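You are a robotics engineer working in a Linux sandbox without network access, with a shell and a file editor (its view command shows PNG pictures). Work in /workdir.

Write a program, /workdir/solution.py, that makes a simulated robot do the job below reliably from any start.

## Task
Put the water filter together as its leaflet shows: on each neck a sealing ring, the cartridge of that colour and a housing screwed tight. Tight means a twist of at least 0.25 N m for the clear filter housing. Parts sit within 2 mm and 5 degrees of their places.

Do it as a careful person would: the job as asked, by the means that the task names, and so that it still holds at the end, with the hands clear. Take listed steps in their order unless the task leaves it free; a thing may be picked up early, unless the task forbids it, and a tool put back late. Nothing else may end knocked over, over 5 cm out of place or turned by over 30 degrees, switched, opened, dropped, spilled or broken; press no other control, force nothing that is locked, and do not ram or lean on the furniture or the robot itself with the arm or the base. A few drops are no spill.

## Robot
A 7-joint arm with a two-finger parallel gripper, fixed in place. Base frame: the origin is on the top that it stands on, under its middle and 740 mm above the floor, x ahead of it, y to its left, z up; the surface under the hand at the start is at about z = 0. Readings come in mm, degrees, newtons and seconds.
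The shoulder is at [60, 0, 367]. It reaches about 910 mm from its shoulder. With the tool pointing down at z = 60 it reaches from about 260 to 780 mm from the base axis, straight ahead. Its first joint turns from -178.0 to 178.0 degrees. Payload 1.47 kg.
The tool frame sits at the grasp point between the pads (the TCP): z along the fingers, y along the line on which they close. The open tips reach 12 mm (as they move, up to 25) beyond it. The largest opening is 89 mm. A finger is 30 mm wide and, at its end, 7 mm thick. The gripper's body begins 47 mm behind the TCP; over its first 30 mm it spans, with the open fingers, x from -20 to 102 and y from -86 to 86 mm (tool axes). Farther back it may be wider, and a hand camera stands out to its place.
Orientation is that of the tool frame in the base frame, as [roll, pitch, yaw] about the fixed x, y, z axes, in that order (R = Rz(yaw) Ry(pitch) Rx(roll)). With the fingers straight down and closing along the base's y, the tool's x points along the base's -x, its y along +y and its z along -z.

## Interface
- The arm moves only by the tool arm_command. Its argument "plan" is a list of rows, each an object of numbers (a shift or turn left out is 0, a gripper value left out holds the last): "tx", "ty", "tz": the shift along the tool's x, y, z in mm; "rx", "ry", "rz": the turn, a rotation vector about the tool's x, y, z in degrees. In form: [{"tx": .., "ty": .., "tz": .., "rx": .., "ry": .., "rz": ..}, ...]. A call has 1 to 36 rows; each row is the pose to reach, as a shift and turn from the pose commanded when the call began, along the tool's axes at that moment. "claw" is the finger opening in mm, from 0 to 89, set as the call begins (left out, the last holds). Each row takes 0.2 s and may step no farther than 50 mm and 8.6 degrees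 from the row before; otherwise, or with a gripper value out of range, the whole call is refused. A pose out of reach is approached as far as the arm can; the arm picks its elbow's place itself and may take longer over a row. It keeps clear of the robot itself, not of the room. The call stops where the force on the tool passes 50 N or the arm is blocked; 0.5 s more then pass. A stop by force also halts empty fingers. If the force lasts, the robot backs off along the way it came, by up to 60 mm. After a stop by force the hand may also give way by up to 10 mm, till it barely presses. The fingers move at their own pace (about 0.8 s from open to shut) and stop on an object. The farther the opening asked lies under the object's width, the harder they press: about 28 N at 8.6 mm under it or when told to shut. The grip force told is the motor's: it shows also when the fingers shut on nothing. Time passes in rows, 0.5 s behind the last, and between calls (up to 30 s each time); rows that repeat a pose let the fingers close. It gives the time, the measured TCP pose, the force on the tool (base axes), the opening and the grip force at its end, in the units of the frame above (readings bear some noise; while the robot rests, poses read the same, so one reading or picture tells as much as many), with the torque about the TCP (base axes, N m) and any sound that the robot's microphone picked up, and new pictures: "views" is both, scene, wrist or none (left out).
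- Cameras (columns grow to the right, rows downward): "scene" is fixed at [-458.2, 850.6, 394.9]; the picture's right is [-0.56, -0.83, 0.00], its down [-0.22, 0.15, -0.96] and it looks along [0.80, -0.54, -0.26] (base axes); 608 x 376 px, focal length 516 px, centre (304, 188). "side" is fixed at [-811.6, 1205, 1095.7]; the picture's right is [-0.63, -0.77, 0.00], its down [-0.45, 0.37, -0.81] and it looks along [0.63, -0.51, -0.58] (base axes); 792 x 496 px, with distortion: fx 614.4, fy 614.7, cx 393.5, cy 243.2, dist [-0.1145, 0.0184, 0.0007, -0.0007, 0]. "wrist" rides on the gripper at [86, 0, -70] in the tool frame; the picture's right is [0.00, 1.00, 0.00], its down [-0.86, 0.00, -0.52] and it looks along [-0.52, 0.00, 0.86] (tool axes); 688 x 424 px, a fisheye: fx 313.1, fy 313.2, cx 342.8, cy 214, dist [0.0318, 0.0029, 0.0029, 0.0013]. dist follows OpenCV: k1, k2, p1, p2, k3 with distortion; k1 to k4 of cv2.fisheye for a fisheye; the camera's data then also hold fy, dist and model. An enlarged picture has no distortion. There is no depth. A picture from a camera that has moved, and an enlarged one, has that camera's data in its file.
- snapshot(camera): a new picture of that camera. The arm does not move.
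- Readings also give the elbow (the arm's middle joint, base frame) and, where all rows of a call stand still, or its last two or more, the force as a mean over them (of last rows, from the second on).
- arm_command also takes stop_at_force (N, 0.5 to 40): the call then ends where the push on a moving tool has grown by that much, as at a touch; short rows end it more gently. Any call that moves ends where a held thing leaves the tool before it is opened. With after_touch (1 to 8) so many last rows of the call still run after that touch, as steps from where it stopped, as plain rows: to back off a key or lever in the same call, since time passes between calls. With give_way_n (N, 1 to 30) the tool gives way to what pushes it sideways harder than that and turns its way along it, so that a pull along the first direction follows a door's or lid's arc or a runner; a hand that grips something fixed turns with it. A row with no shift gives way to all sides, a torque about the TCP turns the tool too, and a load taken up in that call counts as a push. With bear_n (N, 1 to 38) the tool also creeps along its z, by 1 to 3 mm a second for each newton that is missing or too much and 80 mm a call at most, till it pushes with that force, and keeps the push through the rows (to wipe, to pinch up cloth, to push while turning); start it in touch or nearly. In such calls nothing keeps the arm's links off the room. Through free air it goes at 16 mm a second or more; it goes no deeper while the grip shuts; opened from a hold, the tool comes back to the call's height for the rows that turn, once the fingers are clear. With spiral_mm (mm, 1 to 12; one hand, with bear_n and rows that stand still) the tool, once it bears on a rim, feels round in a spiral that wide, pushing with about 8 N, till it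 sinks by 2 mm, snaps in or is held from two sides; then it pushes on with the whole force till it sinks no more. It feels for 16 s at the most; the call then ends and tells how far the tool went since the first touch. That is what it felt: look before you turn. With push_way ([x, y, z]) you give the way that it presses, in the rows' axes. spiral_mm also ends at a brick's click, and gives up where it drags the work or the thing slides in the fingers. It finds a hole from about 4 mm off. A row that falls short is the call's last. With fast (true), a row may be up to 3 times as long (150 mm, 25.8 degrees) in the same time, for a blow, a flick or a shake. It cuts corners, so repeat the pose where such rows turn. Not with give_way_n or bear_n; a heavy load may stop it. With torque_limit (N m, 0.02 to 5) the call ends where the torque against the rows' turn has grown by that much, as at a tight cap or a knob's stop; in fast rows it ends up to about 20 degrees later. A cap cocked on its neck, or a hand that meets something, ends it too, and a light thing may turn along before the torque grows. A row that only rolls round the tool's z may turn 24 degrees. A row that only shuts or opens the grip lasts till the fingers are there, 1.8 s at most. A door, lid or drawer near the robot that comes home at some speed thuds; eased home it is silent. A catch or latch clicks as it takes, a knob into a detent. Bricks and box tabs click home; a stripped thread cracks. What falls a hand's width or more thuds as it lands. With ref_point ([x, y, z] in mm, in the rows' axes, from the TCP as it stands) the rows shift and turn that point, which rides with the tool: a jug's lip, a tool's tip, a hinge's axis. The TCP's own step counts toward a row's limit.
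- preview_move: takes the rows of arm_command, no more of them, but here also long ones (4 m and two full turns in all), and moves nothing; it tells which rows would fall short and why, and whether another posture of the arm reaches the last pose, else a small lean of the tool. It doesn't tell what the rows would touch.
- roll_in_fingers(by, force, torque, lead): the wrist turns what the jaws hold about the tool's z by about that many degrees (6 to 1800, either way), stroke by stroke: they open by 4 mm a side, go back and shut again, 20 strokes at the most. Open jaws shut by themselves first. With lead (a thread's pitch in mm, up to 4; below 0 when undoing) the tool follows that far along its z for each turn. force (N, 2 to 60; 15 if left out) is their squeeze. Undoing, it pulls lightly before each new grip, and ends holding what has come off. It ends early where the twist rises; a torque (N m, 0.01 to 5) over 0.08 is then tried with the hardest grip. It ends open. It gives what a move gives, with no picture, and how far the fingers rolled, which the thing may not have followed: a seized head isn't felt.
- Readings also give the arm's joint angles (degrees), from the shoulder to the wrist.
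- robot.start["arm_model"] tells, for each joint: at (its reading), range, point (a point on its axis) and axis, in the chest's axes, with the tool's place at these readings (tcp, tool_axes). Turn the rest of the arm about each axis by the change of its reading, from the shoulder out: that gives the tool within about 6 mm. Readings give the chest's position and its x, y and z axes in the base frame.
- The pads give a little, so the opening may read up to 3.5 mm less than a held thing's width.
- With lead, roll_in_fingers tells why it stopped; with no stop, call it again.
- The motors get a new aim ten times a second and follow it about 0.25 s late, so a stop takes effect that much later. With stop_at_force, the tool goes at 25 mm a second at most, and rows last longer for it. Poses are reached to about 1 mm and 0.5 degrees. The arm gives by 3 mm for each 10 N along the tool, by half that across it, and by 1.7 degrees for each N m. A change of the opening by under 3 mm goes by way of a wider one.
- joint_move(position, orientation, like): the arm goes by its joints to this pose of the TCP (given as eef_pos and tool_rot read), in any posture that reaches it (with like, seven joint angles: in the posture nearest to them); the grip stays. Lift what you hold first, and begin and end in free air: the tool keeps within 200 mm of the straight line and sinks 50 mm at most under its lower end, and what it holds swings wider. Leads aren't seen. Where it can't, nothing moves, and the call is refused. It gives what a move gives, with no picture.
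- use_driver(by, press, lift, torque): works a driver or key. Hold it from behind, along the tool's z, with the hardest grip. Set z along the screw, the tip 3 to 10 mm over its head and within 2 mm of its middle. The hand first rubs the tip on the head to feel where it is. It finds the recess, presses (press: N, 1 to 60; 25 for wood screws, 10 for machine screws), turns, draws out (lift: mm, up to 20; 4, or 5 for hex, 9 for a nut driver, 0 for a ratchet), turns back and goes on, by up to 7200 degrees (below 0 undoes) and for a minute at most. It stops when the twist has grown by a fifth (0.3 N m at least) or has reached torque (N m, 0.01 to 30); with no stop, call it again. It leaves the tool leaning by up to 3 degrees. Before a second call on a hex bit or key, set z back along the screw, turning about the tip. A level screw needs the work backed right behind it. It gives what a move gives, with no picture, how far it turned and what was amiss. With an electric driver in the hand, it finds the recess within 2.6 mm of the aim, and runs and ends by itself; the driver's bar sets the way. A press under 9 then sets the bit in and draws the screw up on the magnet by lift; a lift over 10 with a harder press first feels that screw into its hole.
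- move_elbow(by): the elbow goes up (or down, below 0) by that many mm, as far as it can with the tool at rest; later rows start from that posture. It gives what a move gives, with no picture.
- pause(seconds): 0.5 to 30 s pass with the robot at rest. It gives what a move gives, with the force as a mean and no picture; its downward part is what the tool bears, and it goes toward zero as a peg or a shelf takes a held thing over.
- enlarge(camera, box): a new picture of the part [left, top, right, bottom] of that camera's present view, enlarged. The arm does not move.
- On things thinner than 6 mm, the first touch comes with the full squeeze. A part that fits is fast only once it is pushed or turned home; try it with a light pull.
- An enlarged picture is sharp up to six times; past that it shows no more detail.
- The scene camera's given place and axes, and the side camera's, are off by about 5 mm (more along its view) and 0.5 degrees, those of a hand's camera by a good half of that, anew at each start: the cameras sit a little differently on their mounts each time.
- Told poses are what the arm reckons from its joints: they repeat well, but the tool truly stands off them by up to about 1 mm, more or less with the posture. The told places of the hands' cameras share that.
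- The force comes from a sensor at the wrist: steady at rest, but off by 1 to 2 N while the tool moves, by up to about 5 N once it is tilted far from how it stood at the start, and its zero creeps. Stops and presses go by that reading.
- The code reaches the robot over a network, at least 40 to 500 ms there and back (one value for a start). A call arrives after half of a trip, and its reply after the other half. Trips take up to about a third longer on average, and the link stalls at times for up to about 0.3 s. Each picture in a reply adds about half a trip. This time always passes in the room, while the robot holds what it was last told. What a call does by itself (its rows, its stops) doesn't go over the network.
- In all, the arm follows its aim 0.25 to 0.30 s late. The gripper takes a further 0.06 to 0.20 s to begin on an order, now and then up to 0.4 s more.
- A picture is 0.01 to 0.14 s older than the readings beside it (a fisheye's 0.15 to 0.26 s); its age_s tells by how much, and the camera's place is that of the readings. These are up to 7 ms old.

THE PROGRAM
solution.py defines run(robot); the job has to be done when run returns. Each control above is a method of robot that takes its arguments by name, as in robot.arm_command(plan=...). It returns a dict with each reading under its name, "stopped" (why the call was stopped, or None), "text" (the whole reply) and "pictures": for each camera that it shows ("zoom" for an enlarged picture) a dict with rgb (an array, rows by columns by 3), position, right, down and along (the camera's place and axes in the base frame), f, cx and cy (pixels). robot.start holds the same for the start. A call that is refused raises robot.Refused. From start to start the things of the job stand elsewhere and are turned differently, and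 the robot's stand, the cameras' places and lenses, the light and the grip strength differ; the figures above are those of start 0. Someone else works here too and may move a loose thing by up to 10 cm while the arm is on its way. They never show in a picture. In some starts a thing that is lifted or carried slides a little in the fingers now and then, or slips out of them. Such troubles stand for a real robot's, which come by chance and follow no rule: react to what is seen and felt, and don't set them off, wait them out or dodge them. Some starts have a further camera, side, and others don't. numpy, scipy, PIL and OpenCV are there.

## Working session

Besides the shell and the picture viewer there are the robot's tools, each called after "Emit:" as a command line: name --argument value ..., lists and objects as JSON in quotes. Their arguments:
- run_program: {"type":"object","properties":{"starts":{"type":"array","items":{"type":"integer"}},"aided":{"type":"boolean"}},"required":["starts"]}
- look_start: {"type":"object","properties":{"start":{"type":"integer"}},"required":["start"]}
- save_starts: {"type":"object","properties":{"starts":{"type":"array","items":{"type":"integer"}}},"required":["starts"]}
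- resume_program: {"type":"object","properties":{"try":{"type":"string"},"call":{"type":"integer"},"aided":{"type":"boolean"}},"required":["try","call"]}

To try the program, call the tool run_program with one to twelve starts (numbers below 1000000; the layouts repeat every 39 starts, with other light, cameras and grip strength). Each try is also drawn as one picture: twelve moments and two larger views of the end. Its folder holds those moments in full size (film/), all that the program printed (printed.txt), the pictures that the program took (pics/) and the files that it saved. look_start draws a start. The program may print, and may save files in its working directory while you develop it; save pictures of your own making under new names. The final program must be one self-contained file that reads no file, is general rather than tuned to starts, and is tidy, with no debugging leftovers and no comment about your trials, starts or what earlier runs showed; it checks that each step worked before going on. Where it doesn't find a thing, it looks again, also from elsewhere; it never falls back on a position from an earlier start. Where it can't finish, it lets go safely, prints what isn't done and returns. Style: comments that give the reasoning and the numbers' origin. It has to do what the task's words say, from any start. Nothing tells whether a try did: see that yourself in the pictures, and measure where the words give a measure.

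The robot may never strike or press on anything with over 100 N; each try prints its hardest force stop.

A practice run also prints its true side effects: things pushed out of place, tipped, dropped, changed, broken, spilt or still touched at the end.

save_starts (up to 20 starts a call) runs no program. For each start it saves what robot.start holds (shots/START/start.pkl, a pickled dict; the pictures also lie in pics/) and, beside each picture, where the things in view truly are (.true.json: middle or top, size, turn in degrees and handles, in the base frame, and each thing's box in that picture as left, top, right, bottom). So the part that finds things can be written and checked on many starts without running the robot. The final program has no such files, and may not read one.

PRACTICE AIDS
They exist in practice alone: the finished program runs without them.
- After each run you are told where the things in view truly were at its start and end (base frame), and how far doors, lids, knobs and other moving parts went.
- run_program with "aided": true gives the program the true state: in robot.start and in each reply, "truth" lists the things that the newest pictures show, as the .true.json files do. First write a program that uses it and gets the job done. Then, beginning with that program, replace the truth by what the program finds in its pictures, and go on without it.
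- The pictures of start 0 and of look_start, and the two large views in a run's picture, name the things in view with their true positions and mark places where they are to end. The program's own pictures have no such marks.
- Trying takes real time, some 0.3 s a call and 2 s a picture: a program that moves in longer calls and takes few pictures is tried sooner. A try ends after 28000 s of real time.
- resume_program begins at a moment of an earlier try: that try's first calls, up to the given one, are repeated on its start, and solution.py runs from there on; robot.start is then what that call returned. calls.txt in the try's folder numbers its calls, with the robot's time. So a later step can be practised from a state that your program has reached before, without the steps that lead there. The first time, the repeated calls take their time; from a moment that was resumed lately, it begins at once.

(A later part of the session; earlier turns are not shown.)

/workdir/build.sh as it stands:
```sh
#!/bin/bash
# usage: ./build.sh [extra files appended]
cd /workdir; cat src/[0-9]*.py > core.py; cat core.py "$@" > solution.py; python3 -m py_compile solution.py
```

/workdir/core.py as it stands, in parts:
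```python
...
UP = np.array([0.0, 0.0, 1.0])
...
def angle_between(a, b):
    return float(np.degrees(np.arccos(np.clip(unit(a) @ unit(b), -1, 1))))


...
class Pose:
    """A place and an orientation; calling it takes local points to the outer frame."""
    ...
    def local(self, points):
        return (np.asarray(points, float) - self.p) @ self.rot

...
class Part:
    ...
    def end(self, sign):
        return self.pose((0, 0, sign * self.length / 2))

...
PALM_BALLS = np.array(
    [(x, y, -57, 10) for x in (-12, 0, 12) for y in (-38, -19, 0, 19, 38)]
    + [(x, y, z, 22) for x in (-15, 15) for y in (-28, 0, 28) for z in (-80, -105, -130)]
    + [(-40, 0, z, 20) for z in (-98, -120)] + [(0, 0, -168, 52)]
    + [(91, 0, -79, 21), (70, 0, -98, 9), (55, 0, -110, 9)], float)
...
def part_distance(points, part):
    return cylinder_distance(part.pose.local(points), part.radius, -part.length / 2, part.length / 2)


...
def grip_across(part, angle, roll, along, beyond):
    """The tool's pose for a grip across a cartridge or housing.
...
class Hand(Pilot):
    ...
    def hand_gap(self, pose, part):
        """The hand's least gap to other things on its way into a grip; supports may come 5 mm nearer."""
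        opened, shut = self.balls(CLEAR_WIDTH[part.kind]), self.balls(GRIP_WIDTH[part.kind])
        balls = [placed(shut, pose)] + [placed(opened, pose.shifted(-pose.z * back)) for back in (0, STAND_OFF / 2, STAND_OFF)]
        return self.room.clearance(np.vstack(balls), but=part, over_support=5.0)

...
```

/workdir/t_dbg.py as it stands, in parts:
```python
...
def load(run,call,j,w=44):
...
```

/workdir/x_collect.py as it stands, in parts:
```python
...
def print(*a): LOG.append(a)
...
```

```bash
cd /workdir && L=runs/030_start52/log.txt; f() { sed -n $1p $L | grep -v -E "pic |find_|bore" | sed -e 's/None None None//; s/-> P[^|]*|//; s/ F \[[^]]*\]//' | cut -c1-150 | awk '{ if ($0 ~ /REFUSED/) { n++; last=$0 } else { if (n) print "   REF x" n, substr(last, index(last,"[")); n=0; print } }'; }; f 179,192; echo; f 645,762 | grep -v -E "claw|joint_move" | head -80
```

```text
 167   249  302   joint_move [ 184.6 -250.5  206.4] [-22. -36. -42. 164. -39.  50.  98.] [5. 8. 0.] 
 168   251  305   joint_move [ 120.4 -214.3  165.3] [-30. -51. -59. 173. -54.  55. 128.] [6. 5. 0.] 
 170   254  307   travel   P[ 119.4 -214.5  101.3]/y-165.2/l0 w11.2 J [-16. -28. -80. 173. -68.  30. 135.] None
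 170   254  307   >align (2, 76.00)
 171   254  309    fit_part  -> (ring@[ 112.7 -194.3   78.3]/[ 0. -0. 57.], 0.98)
 171   254  309    held ring@[ 0.  21.3 23. ]/[  0.   0. -57.] => ring@[ 1.3 21.3 22.9]/[ -0.  -1. -57.]
 171   254  309    fit_base  -> (P[ 175.3 -134.3   -0. ]/y-135.3/l0, 0.74)
 173   257  315   feel (P[ 121.4 -214.2   77.1]/y-165.3/l1) -> True | P[ 121.8 -215.2   81. ]/y-165.2/l0 w11.2 J [  2. -17. -98. 171. -70.  18. 139.] 
 175   260  320   feel (P[ 121.4 -214.2   77.1]/y-165.3/l1) -> True | P[ 121.3 -213.3   81.2]/y-165.2/l1 w11.2 J [  1. -14. -97. 172. -68.  15. 137.] 
 177   262  326   feel (P[ 121.4 -214.2   77.1]/y-165.3/l1) -> True | P[ 122.1 -214.2   81.4]/y-165.1/l0 w11.2 J [  2. -12. -96. 172. -63.  13. 134.] 
 177   262  326   >release ()
 178   263  327    claw (24.00) -> None | P[ 122.  -214.1   81.3]/y-165.1/l0 w24.5 J [  2. -12. -96. 172. -63.  13. 134.] None
 179   265  329   release  -> ring@[ 115.4 -194.    58.4]/[ 0. -0. 57.]

 562  1012 1504 >fit (housing, 0)
 562  1012 1504  >examine (housing@[243.9 -58.8  92.7]/[-2. -0. 57.])
 568  1024 1515   travel   P[244.6 -51.4 217.4]/y-92.7/l0 w88.4 J [ 22. -71. -44. 175. -42.  75. 111.] None
 571  1029 1520   travel   P[237.6 -62.9 217.1]/y27.3/l0 w88.4 J [ 36. -94. -57. 172. -58.  98.   2.] None
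 572  1029 1522   measure_part (housing@[241.9 -57.6  94.4]/[ 0. -0. 57.], 0.91)
 572  1029 1522  >screw_tight (housing@[241.9 -57.6  94.4]/[ 0. -0. 57.], 0)
 581  1046 1540   travel   P[242.5 -58.1 186.9]/y-167.6/l0 w61.5 J [ -98.  -31.   62.  158. -140.  -46.  -83.] None
 582  1050 1543   feel (P[242.3 -57.9 137. ]/y-167.7/l0) -> False | P[242.7 -58.3 137.6]/y-167.6/l0 w61.5 J [-112.  -21.   79.  159. -138.  -32.  -83.
 583  1050 1568   roll_in_fingers [242.  -57.4 137.3] [-111.  -22.   78.  160. -138.  -32.  -82.] [ 4. 17.  1.] 1.00 2 the twist at the wrist rose to 
 584  1064 1570  >sits_home (housing@[241.9 -57.6  94.4]/[ 0. -0. 57.], 0)
 585  1064 1571   fit_part  -> (housing@[242.1 -57.8  94.8]/[-0.  0. 57.], 0.98)
 585  1064 1571  sits_home  -> True
 585  1064 1571 >fit (housing, 1)
 585  1064 1571  >examine (housing@[350.2 128.8  60.2]/[ 1. -1. 57.])
 592  1074 1582   travel   P[352.3 121.4 185.3]/y99.0/l0 w72.1 J [ 23. -15.  -0. 159.   0.  36. -77.] None
 595  1079 1587   travel   P[343.4 131.3 184.5]/y-21.2/l0 w72.1 J [  7. -16.  20. 160.   9.  36.  39.] None
 596  1079 1589   measure_part (housing@[348.7 127.5  62.2]/[ 0.  0. 57.], 0.95)
 596  1079 1589  >take (housing@[348.7 127.5  62.2]/[ 0.  0. 57.])
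 599  1082 1592   travel   P[349.6 127.3 149.3]/y-21.1/l0 w61.9 J [  5.  -8.  20. 160.   6.  28.  40.] None
 600  1082 1594   fit_part  -> (housing@[348.5 127.7  62.3]/[ 0. -0. 57.], 0.98)
 602  1087 1598   feel (P[348.6 127.7  99.3]/y-21.2/l0) -> False | P[349.  127.9  99.4]/y-21.1/l0 w61.9 J [  3.   4.  19. 160.  -5.  16.  48.] None
 603  1089 1601  take  -> True
 603  1089 1601  >place (1)
   REF x14 [ 17. -36. -13. 145. 106. -34.  50.] [ 438. -167.  465.]
 613  1112 1648   travel   P[ 183.9 -119.9  222.2]/y-148.5/l0 w47.9 J [ 32. -41. -51. 159. 142. -56. -19.] None
 613  1112 1648   >align (1, 134.00)
 614  1112 1649    fit_part  -> (housing@[ 182.3 -120.6  185.1]/[-0.  0. 57.], 0.89)
 614  1112 1649    held housing@[-0.6  0.  37.2]/[  0.   0. -57.] => housing@[ 1.5  0.3 37.1]/[  0.   0. -57.]
 614  1112 1650    fit_base  -> (P[ 184.1 -119.4   -0. ]/y-133.4/l0, 0.94)
 616  1119 1659   feel (P[ 185.8 -119.   132.1]/y-148.5/l0) -> True | P[ 185.7 -118.9  137.5]/y-148.5/l1 w47.6 J [ 46. -24. -72. 163. 136. -33. -16.] 
 616  1119 1659   >release ()
 618  1122 1663   release  -> housing@[ 183.8 -119.5  100.4]/[ 0.  0. 57.]
 618  1122 1663  place  -> housing@[ 183.8 -119.5  100.4]/[ 0.  0. 57.]
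 618  1122 1663  >screw_tight (housing@[ 183.8 -119.5  100.4]/[ 0.  0. 57.], 1)
 620  1126 1666   travel   P[ 184.6 -119.   186.7]/y-73.6/l0 w61.9 J [ 47. -55. -64. 166. 124. -62. -74.] None
 621  1129 1670   feel (P[ 184.1 -119.4  137. ]/y-73.5/l0) -> False | P[ 183.8 -119.9  137.5]/y-73.7/l0 w61.9 J [ 52. -48. -76. 169. 114. -51. -68.] N
 622  1129 1699   roll_in_fingers [ 184.7 -118.8  137. ] [ 52. -44. -75. 168. 116. -48. -70.] [ 3. 17.  0.] 120.00 3 None
 626  1151 1705   travel   P[ 184.3 -119.8  186.8]/y-58.7/l0 w62.6 J [ 48. -56. -64. 166. 123. -63. -88.] None
 627  1154 1707   feel (P[ 184.1 -119.4  137. ]/y-58.5/l0) -> False | P[ 184.1 -119.3  137.5]/y-58.3/l0 w61.9 J [ 53. -49. -76. 169. 113. -52. -82.] N
 628  1154 1726   roll_in_fingers [ 185.4 -118.8  136.8] [ 38. -16. -67. 162. 147. -28.  -1.] [ 6. 16.  0.] 120.00 2 None
 632  1170 1733   travel   P[ 184.  -119.1  187.2]/y-73.4/l0 w61.9 J [ 47. -54. -63. 165. 125. -61. -75.] None
 633  1173 1735   feel (P[ 184.1 -119.4  137. ]/y-73.5/l0) -> False | P[ 183.9 -119.2  136.6]/y-73.5/l0 w61.9 J [ 53. -46. -76. 169. 114. -50. -68.] N
 634  1173 1766   roll_in_fingers [ 184.9 -118.8  136.5] [ 52. -44. -76. 168. 116. -48. -70.] [ 1. 21.  0.] 120.00 3 None
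 638  1195 1772   travel   P[ 184.3 -119.2  187. ]/y-58.5/l0 w62.6 J [ 48. -56. -64. 166. 124. -63. -88.] None
 639  1198 1776   feel (P[ 184.1 -119.4  137. ]/y-58.5/l0) -> False | P[ 184.4 -119.4  136.9]/y-58.5/l0 w62.6 J [ 54. -49. -76. 169. 112. -52. -81.] N
 640  1198 1796   roll_in_fingers [ 185.1 -119.3  136.1] [ 37. -16. -68. 162. 148. -28.  -2.] [-2. 17.  0.] 120.00 2 None
 644  1214 1802   travel   P[ 184.2 -118.6  186.9]/y-73.5/l0 w61.9 J [ 47. -54. -63. 165. 125. -61. -74.] None
 645  1217 1806   feel (P[ 184.1 -119.4  137. ]/y-73.5/l0) -> False | P[ 183.6 -119.6  137.3]/y-73.5/l0 w61.9 J [ 53. -47. -76. 168. 114. -51. -68.] N
 646  1217 1838   roll_in_fingers [ 185.  -119.1  137.1] [ 53. -45. -76. 168. 116. -49. -69.] [ 0. 22.  0.] 120.00 3 None
 650  1239 1843   travel   P[ 184.3 -119.3  186.4]/y-58.5/l0 w62.6 J [ 48. -56. -64. 166. 124. -63. -88.] None
 651  1242 1845   feel (P[ 184.1 -119.4  137. ]/y-58.5/l0) -> False | P[ 183.8 -119.3  137. ]/y-58.5/l0 w61.9 J [ 53. -49. -76. 169. 112. -52. -82.] N
 652  1242 1859   roll_in_fingers [ 185.3 -119.1  137.6] [ 38. -16. -68. 162. 147. -28.  -2.] [-2. 22.  1.] 120.00 2 None
 656  1258 1864   travel   P[ 184.1 -119.3  186.6]/y-73.3/l0 w61.9 J [ 47. -54. -64. 165. 124. -62. -75.] None
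 657  1261 1866   feel (P[ 184.1 -119.4  137. ]/y-73.5/l0) -> False | P[ 183.6 -119.5  136.8]/y-73.4/l0 w61.9 J [ 53. -47. -76. 169. 114. -50. -68.] N
 658  1261 1894   roll_in_fingers [ 185.1 -119.4  136. ] [ 53. -44. -76. 168. 116. -48. -70.] [-2. 23.  0.] 120.00 3 None
 662  1283 1898   travel   P[ 184.  -119.3  186.9]/y-58.6/l0 w62.6 J [ 48. -55. -64. 165. 124. -63. -89.] None
 663  1287 1901   feel (P[ 184.1 -119.4  137. ]/y-58.5/l0) -> False | P[ 184.  -119.6  136.8]/y-58.6/l0 w62.6 J [ 53. -48. -76. 169. 113. -52. -82.] N
 664  1287 1918   roll_in_fingers [ 184.3 -118.6  136.5] [ 38. -16. -68. 162. 148. -28.  -2.] [ 0. 26.  0.] 120.00 2 None
 668  1302 1923   travel   P[ 184.3 -119.4  186.8]/y-73.4/l0 w61.9 J [ 47. -54. -64. 165. 125. -62. -75.] None
 669  1305 1926   feel (P[ 184.1 -119.4  137. ]/y-73.5/l0) -> False | P[ 184.3 -119.7  137. ]/y-73.4/l0 w61.9 J [ 53. -46. -76. 168. 114. -50. -69.] N
 670  1305 1949   roll_in_fingers [ 184.8 -118.7  136. ] [ 52. -44. -75. 168. 116. -48. -70.] [-1. 23.  0.] 120.00 3 None
 674  1327 1953   travel   P[ 184.7 -119.1  186.8]/y-58.7/l0 w62.6 J [ 48. -55. -64. 165. 124. -62. -89.] None
 675  1331 1955   feel (P[ 184.1 -119.4  137. ]/y-58.5/l0) -> False | P[ 184.2 -119.8  137.1]/y-58.3/l0 w62.6 J [ 53. -49. -76. 169. 113. -52. -83.] N
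 676  1331 1974   roll_in_fingers [ 184.8 -118.9  136.4] [ 53. -45. -76. 168. 115. -49. -74.] [ 4. 30.  1.] 1.00 2 the twist at the wrist rose to the 
 677  1345 1975  >sits_home (housing@[ 183.8 -119.5  100.4]/[ 0.  0. 57.], 1)
 678  1345 1977   fit_part  -> (housing@[ 184.  -119.3   94.7]/[ 0. -0. 57.], 0.89)
 678  1345 1977  sits_home  -> True
```

```bash
cd /workdir && cat src/6_measure.py
```

```text
# ---------------------------------------------------------------- measuring by edges

def hoop(radius, z, count=40, x=0.0):
    """A level circle: its points and their tangents."""
    points = circle(count)
    return points * radius + (x, 0, z), np.cross(UP, points)


def joined(pieces):
    return tuple(np.vstack(column) for column in zip(*pieces))


def cylinder_outline(eye, radius, low, high, count=20):
    return tuple(column[0] for column in silhouette(eye[None], radius, low, high, count))


def hole_outline(eye, radius, low, high, count=36):
    """The edge of what can be seen through a round hole: near side on top, far side underneath."""
    points, tangents = hoop(radius, 0.0, count)
    near = points[:, :2] @ eye[:2] > radius ** 2
    points[:, 2] = np.where(near == (eye[2] > 0), high, low)
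    return points, tangents


def part_outline(kind, eye):
    if kind == "ring":
        return joined([cylinder_outline(eye, *RING_EDGE), hole_outline(eye, *RING_HOLE)])
    if kind in COLOURS:
        return cylinder_outline(eye, *CARTRIDGE_EDGE)
    # Of the clear tube only the two sides show; its end arcs are the outline's first 40 points.
    sides = tuple(column[40:] for column in cylinder_outline(eye, *TUBE_WALL))
    pieces = [cylinder_outline(eye, *COLLAR), sides, cylinder_outline(eye, *BUTTON, 10)]
    for z, outward in zip(COLLAR_BORE[1:], (-1, 1)):
        if (eye[2] - z) * outward > 0.25 * np.hypot(*eye[:2]):
            pieces.append(hoop(COLLAR_BORE[0], z, 30))
    return joined(pieces)


def base_outline(eye):
    """The labels' borders, and of each neck's rim the edges with something else behind them."""
    pieces = []
    for x in NECK_X:
        for along in (0, 1):
            half = LABEL_HALF[[along, 1 - along]]
            border = grid(np.linspace(-0.8, 0.8, int(half[0] * 0.6)) * half[0], (-half[1], half[1]), [0])[:, [along, 1 - along, 2]]
            pieces.append((border + (x, LABEL_Y, DECK), np.tile(np.eye(3)[along], (len(border), 1))))
        for radius, side in ((NECK_INNER, 1), (NECK_OUTER, -1)):
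            points, tangents = hoop(radius, RIM, 36, x)
            keep = side * (points[:, :2] - (x, 0)) @ unit(eye[:2] - (x, 0)) > 3
            pieces.append((points[keep], tangents[keep]))
    return joined(pieces)


def hidden(eye, points, parts):
    """Which points lie behind one of the parts, seen from the eye."""
    rays = (points[:, None] + unit(eye - points)[:, None] * np.arange(2.0, 170, 5)[:, None]).reshape(-1, 3)
    behind = np.zeros(len(points), bool)
    for part in parts:
        inside = part_distance(rays, part) < 1.5
        if part.kind == "ring":
            inside &= np.hypot(*part.pose.local(rays)[:, :2].T) > RING_HOLE[0] - 1
        behind |= inside.reshape(len(points), -1).any(1)
    return behind


def find_edges(view, points, tangents, reach):
    """The strongest edge within `reach` mm across each outline point: pixels, normals and strengths."""
    pixels, scale = view.pixels(points), view.scale(points)[:, None]
    along = unit(view.pixels(points + 0.3 * tangents) - pixels)
    normals = along[:, ::-1] * (1, -1)

    def profile(image, middles, offsets):
        line = middles[:, None] + normals[:, None] * offsets[..., None]
        return sum(view.sample(image, line + (along * scale * side)[:, None]) for side in (-0.5, 0, 0.5)) / 3

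    # A change of hue counts more than one of brightness, which shadows give too.
    shares = np.linspace(-1, 1, 41)
    change = np.linalg.norm(np.gradient(profile(view.tones, pixels, shares * reach * scale), axis=1) * (1, 1, 0.35), axis=2)
    best = np.argmax(change * (1 - 0.5 * shares ** 2), axis=1)
    strength = change[np.arange(len(points)), best] / (reach * scale[:, 0] / 20)
    pixels = pixels + normals * (shares[best] * reach)[:, None] * scale
    # Logarithms draw an edge toward its dark side, so it is placed halfway between the plain colours.
    offsets = np.linspace(-4, 4, 17)
    colours = profile(view.rgb.astype(np.float32), pixels, offsets[None])
    step = colours[:, -3:].mean(1) - colours[:, :3].mean(1)
    way = np.einsum("mkc,mc->mk", colours - colours[:, :3].mean(1, keepdims=True), step) / ((step ** 2).sum(1, keepdims=True) + 1e-6)
    shift = np.clip((0.5 - np.clip(way, 0, 1).mean(1)) * 8.5, -2.5, 2.5)
    return pixels + normals * shift[:, None], normals, strength


def fit_edges(views, outline, place, spread, blockers=(), reaches=(4.0, 2.0, 1.0)):
    """Fits the numbers that `place(numbers, view)` turns into a pose, so that the outline lies on edges.

    `spread` tells how far each number may be off 0. Each picture may also shift by some
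    0.4 mm, as the arm's reckoning does. Gives the numbers and the share of the outline that fits.
    """
    count, spread = len(spread), np.r_[spread, np.full(3 * len(views), 0.4)]

    def pose_in(x, index):
        numbers = x * spread
        return place(numbers[:count], views[index]).shifted(numbers[count + 3 * index:][:3])

    def misses(x):
        return np.concatenate([((views[index].pixels(pose_in(x, index)(points)) - edges) * normals).sum(1)
                               for index, (points, edges, normals) in enumerate(marks)])

    x = np.zeros(len(spread))
    for reach in reaches:
        marks, weights = [], []
        for index, view in enumerate(views):
            pose = pose_in(x, index)
            points, tangents = outline(pose.local(view.pose.p))
            pixels = view.pixels(pose(points))
            seen = view.shows(pixels, 8) & (view.sample(view.free, pixels) > 0.9) & ~hidden(view.pose.p, pose(points), blockers)
            points, tangents = points[seen], tangents[seen]
            edges, normals, strength = find_edges(view, pose(points), tangents @ pose.rot.T, reach)
            marks.append((points, edges, normals / view.scale(pose(points))[:, None]))
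            weights.append(ramp(strength, 0.006, 0.02))
        weights = np.concatenate(weights or [[]])
        if len(weights) < 15:
            return x[:count] * spread[:count], 0.0
        # Misses beyond a quarter of the reach belong to other edges and count ever less.
        soft = reach / 4
        x = least_squares(lambda x: np.r_[weights * soft / 0.5 * np.arctan(misses(x) / soft), x], x, max_nfev=12).x
    return x[:count] * spread[:count], float((weights * (np.abs(misses(x)) < 0.6)).mean())


def nudge(numbers):
    """Three shifts and a rotation vector as a pose."""
    return Pose(numbers[:3], turn(numbers[3:6]))


def fit_part(views, part, blockers, spread, axes=np.eye(3), reaches=(6.0, 4.0, 2.0, 1.0)):
    """The part with its pose from close-ups, and how well it fits; `spread` limits shifts and turns along `axes`."""
    def place(numbers, _=None):
        axis = turn(axes @ numbers[3:]) @ part.pose.z
        return Pose(part.pose.p + axes @ numbers[:3], swing(part.pose.z, axis) @ part.pose.rot)

    numbers, quality = fit_edges(views, lambda eye: part_outline(part.kind, eye), place, spread, blockers, reaches)
    return Part(part.kind, place(numbers)), quality


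def resting(part, room):
    """The part standing or lying on the floor under it, whichever is nearer to its pose."""
    middle, axis = part.pose.p, part.pose.z
    floor = room.floor(middle)[0]
    if abs(axis[2]) > 0.7:
        return Part(part.kind, Pose.along(np.r_[middle[:2], floor + part.length / 2], UP * np.sign(axis[2])))
    return Part(part.kind, Pose.along(np.r_[middle[:2], floor + part.radius], axis * (1, 1, 0)))


def measure_part(views, part, blockers, room):
    """Fits a roughly known part from several starts, since edges side by side can be mistaken for each other."""
    free, level = (6, 6, 6, 8, 8, 8), (6, 6, 0.7, 1, 1, 8)

    def starts():
        yield resting(part, room), level
        yield part, free
        seed = part.pose((0, 0, -43.0 if part.kind == "housing" else 0.0))
        by_colour = Part(part.kind, search_part(Evidence(views, part.kind, blur=4.0), room, part.kind, seed)[0])
        yield resting(by_colour, room), level
        yield by_colour, free
        for shift in circle(4) * 4:
            yield Part(part.kind, best[0].pose.shifted(shift)), free

    best = part, 0.0
    for start, spread in starts():
        found, _ = fit_part(views, start, blockers, spread)
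        best = max(best, fit_part(views, found, blockers, free, reaches=(2.0, 1.0, 1.0)), key=lambda fit: fit[1])
        if best[1] > 0.85:
            break
    return best


def fit_base(views, base, blockers=()):
    def place(numbers, _=None):
        return base @ nudge(np.r_[numbers[:3], 0, 0, numbers[3]])

    numbers, quality = fit_edges(views, base_outline, place, (4, 4, 0.05, 2), blockers, (6.0, 4.0, 2.0, 1.0))
    return place(numbers), quality


def fit_mount(views, base, blockers=()):
    """The error of the camera's mount, from pictures of the base taken with the hand turned different ways."""
    def mount(numbers):
        return Pose(CAMERA) @ nudge(numbers) @ Pose(-CAMERA)

    def moved(numbers):
        return base @ nudge(np.r_[numbers[6:9], 0, 0, numbers[9]])

    def place(numbers, view):
        return view.tool @ mount(numbers).inverse() @ view.tool.inverse() @ moved(numbers)

    numbers, quality = fit_edges(views, base_outline, place, [3.0] * 3 + [0.4] * 3 + [5, 5, 0.5, 2], blockers, (7.0, 5.0, 3.0, 2.0, 1.0))
    return mount(numbers), moved(numbers), quality


def bore_shade(view, part):
    """Which end of a cartridge faces the camera, and how much darker its middle is than smooth shading explains.

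    Bores measure 0.13 and more, closed ends under 0.06. None if the end is seen too flat.
    """
    eye = part.pose.local(view.pose.p)
    sign = np.sign(eye[2])
    if abs(eye[2]) - part.length / 2 < 0.3 * np.hypot(*eye[:2]):
        return None
    # The bore's chamfer, from 5 to 8 mm off the axis, is left out.
    radii = np.repeat((1.5, 3.0, 4.5, 8.5, 10.0, 11.5), 24)
    points = np.tile(circle(24), (6, 1)) * radii[:, None]
    light = view.sample(view.tones, view.pixels(part.pose(points + UP * sign * part.length / 2)))[:, 2]
    x, y = points[:, 0], points[:, 1]
    terms = np.c_[radii < 6, np.ones(len(x)), x, y, x * x, x * y, y * y]
    return sign, -np.linalg.lstsq(terms, light, rcond=None)[0][0]


def read_labels(views, base):
    """The colours of the labels in front of the three necks."""
    face = grid(np.linspace(-15, 15, 9), LABEL_Y + np.linspace(-4, 4, 3), [DECK])
    likeness = [{colour: Evidence(views, colour).share(base(face + (x, 0, 0)), 0).mean() for colour in COLOURS} for x in NECK_X]
    return max(itertools.permutations(COLOURS), key=lambda order: sum(row[colour] for row, colour in zip(likeness, order)))


def upside_down(views, part):
    """Whether a part's axis is to be turned round: a cartridge's bore is at its lower end, a ring has none."""
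    if part.kind not in COLOURS:
        return part.kind == "ring" and part.tilt > 90
    shades = filter(None, (bore_shade(view, part) for view in views))
    return sum(sign * np.clip(shade - 0.08, -0.05, 0.1) for sign, shade in shades) > 0
```

```bash
cd /workdir && export OMP_NUM_THREADS=1 OPENBLAS_NUM_THREADS=1 && ./build.sh && cat > t_x.py <<'EOF'
from t_dbg import *
job=load('030_start52',678,[-26,32,13,106,-10,43,-39],62); K=job.kinematics; room=job.room
p=room.loose[0]; print(len(room.loose), room.board.local(p.pose.p), room.napkin)
for pose in (Pose.along((609.7,-133.8,24.7),(41,-40,-1)),Pose.along((592.5,-148.1,25.3),(-40,-40,-2)),Pose.along((592.5,-148.1,25.5),(-40,-40,0))):
  p.pose=pose; print(room.board.local(p.pose.p))
  for angle in (35,45,55,65,-35,-45,-55,-65):
    out=[]
    for along,beyond in itertools.product((0.18*102,0),(14,10,7,5)):
        g=grip_across(p,angle,0,along,beyond); palm,radii=g(PALM_BALLS[:,:3]),PALM_BALLS[:,3]
        out.append('%3.0f/%3.0f/%4.1f'%(((palm - p.end(-1)) @ p.pose.z - radii).min(),(part_distance(palm,p)-radii).min(),job.hand_gap(g,p)))
    print(angle,round(angle_between(g.z,-UP)),' '.join(out))
EOF
python3 t_x.py
```

```text
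1 [-320.  247.   20.] (array([539., 192.,   0.]), 127.84895144161162)
[-321.  247.   25.]
35 56 107/ 15/-110.3 110/ 19/-113.6 112/ 22/-116.1 114/ 24/-117.7  88/  0/-91.9  91/  4/-95.2  94/  7/-97.7  96/  9/-99.4
45 46  97/ 15/-85.4 100/ 19/-88.2 102/ 22/-90.4 103/ 24/-91.8  78/  3/-67.0  81/  7/-69.9  83/ 10/-72.0  85/ 12/-73.5
55 36  78/ 16/-55.5  80/ 20/-57.9  82/ 23/-59.6  83/ 25/-60.8  60/ 12/-37.1  62/ 15/-39.5  64/ 17/-41.3  65/ 19/-42.4
65 26  58/ 20/-33.4  60/ 24/-35.1  61/ 27/-36.4  62/ 29/-37.3  40/ 19/-15.0  42/ 23/-16.8  43/ 26/-18.1  44/ 27/-19.0
-35 56  68/ 15/-110.3  71/ 19/-113.6  74/ 22/-116.1  76/ 24/-117.7  50/  0/-91.9  53/  4/-95.2  56/  7/-97.7  57/  9/-99.4
-45 46  46/ 15/-85.4  49/ 19/-88.2  51/ 22/-90.4  53/ 24/-91.8  28/  3/-67.0  31/  7/-69.9  33/ 10/-72.0  34/ 12/-73.5
-55 36  24/ 16/-55.5  27/ 20/-57.9  28/ 23/-59.6  29/ 25/-60.8   6/ 12/-37.1   8/ 15/-39.5  10/ 17/-41.3  11/ 19/-42.4
-65 26   3/ 20/-21.6   5/ 24/-23.3   6/ 27/-24.7   7/ 29/-25.5 -15/ 19/-3.2 -14/ 23/-5.0 -12/ 26/-6.3 -11/ 27/-7.2
[-299.  245.   25.]
35 57 107/ 15/-68.4 110/ 19/-71.8 112/ 22/-74.3 114/ 24/-73.7  88/  0/-64.3  91/  4/-64.2  94/  7/-63.4  96/  9/-62.9
45 47  97/ 15/-63.6 100/ 19/-62.3 102/ 22/-61.3 103/ 24/-60.7  78/  3/-47.8  81/  7/-50.7  83/ 10/-52.9  85/ 12/-54.4
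55 37  78/ 16/-51.6  80/ 20/-50.1  82/ 23/-49.0  83/ 25/-49.3  60/ 12/-40.6  62/ 15/-43.0  64/ 17/-44.8  65/ 19/-46.0
65 27  58/ 20/-40.6  60/ 24/-38.9  61/ 27/-38.8  62/ 29/-39.7  40/ 19/-28.6  42/ 23/-30.4  43/ 26/-31.8  44/ 27/-32.7
-35 57  68/ 15/-64.9  71/ 19/-63.8  74/ 22/-63.0  76/ 24/-62.4  50/  0/-64.3  53/  4/-64.2  56/  7/-63.4  57/  9/-62.9
-45 47  46/ 15/-54.9  49/ 19/-53.6  51/ 22/-52.6  53/ 24/-52.0  28/  3/-47.1  31/  7/-48.3  33/ 10/-50.5  34/ 12/-51.9
-55 37  24/ 16/-39.6  27/ 20/-40.9  28/ 23/-41.5  29/ 25/-41.6   6/ 12/-31.7   8/ 15/-32.2  10/ 17/-32.3  11/ 19/-32.2
-65 27   3/ 20/-18.2   5/ 24/-18.4   6/ 27/-18.5   7/ 29/-18.5 -15/ 19/-6.4 -14/ 23/-6.5 -12/ 26/-6.5 -11/ 27/-6.5
[-299.  245.   25.]
35 55 107/ 15/-68.4 110/ 19/-71.7 112/ 22/-71.2 114/ 24/-70.7  88/  0/-60.8  91/  4/-61.9  94/  7/-61.1  96/  9/-60.5
45 45  97/ 15/-60.8 100/ 19/-59.4 102/ 22/-58.4 103/ 24/-57.7  78/  3/-46.7  81/  7/-49.6  83/ 10/-51.7  85/ 12/-53.1
55 35  78/ 16/-48.9  80/ 20/-47.4  82/ 23/-46.6  83/ 25/-47.7  60/ 12/-38.5  62/ 15/-40.8  64/ 17/-42.5  65/ 19/-43.7
65 25  58/ 20/-38.1  60/ 24/-36.4  61/ 27/-36.4  62/ 29/-37.2  40/ 19/-25.6  42/ 23/-27.3  43/ 26/-28.6  44/ 27/-29.4
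-35 55  68/ 15/-62.4  71/ 19/-61.2  74/ 22/-60.4  76/ 24/-59.8  50/  0/-60.8  53/  4/-61.9  56/  7/-61.1  57/  9/-60.5
-45 45  46/ 15/-52.7  49/ 19/-51.4  51/ 22/-50.4  53/ 24/-49.7  28/  3/-45.0  31/  7/-43.8  33/ 10/-45.9  34/ 12/-47.1
-55 35  24/ 16/-35.3  27/ 20/-35.6  28/ 23/-36.4  29/ 25/-36.7   6/ 12/-26.2   8/ 15/-27.0  10/ 17/-27.3  11/ 19/-27.4
-65 25   3/ 20/-12.2   5/ 24/-12.5   6/ 27/-12.7   7/ 29/-12.7 -15/ 19/-0.1 -14/ 23/-0.3 -12/ 26/-0.4 -11/ 27/-0.4
```

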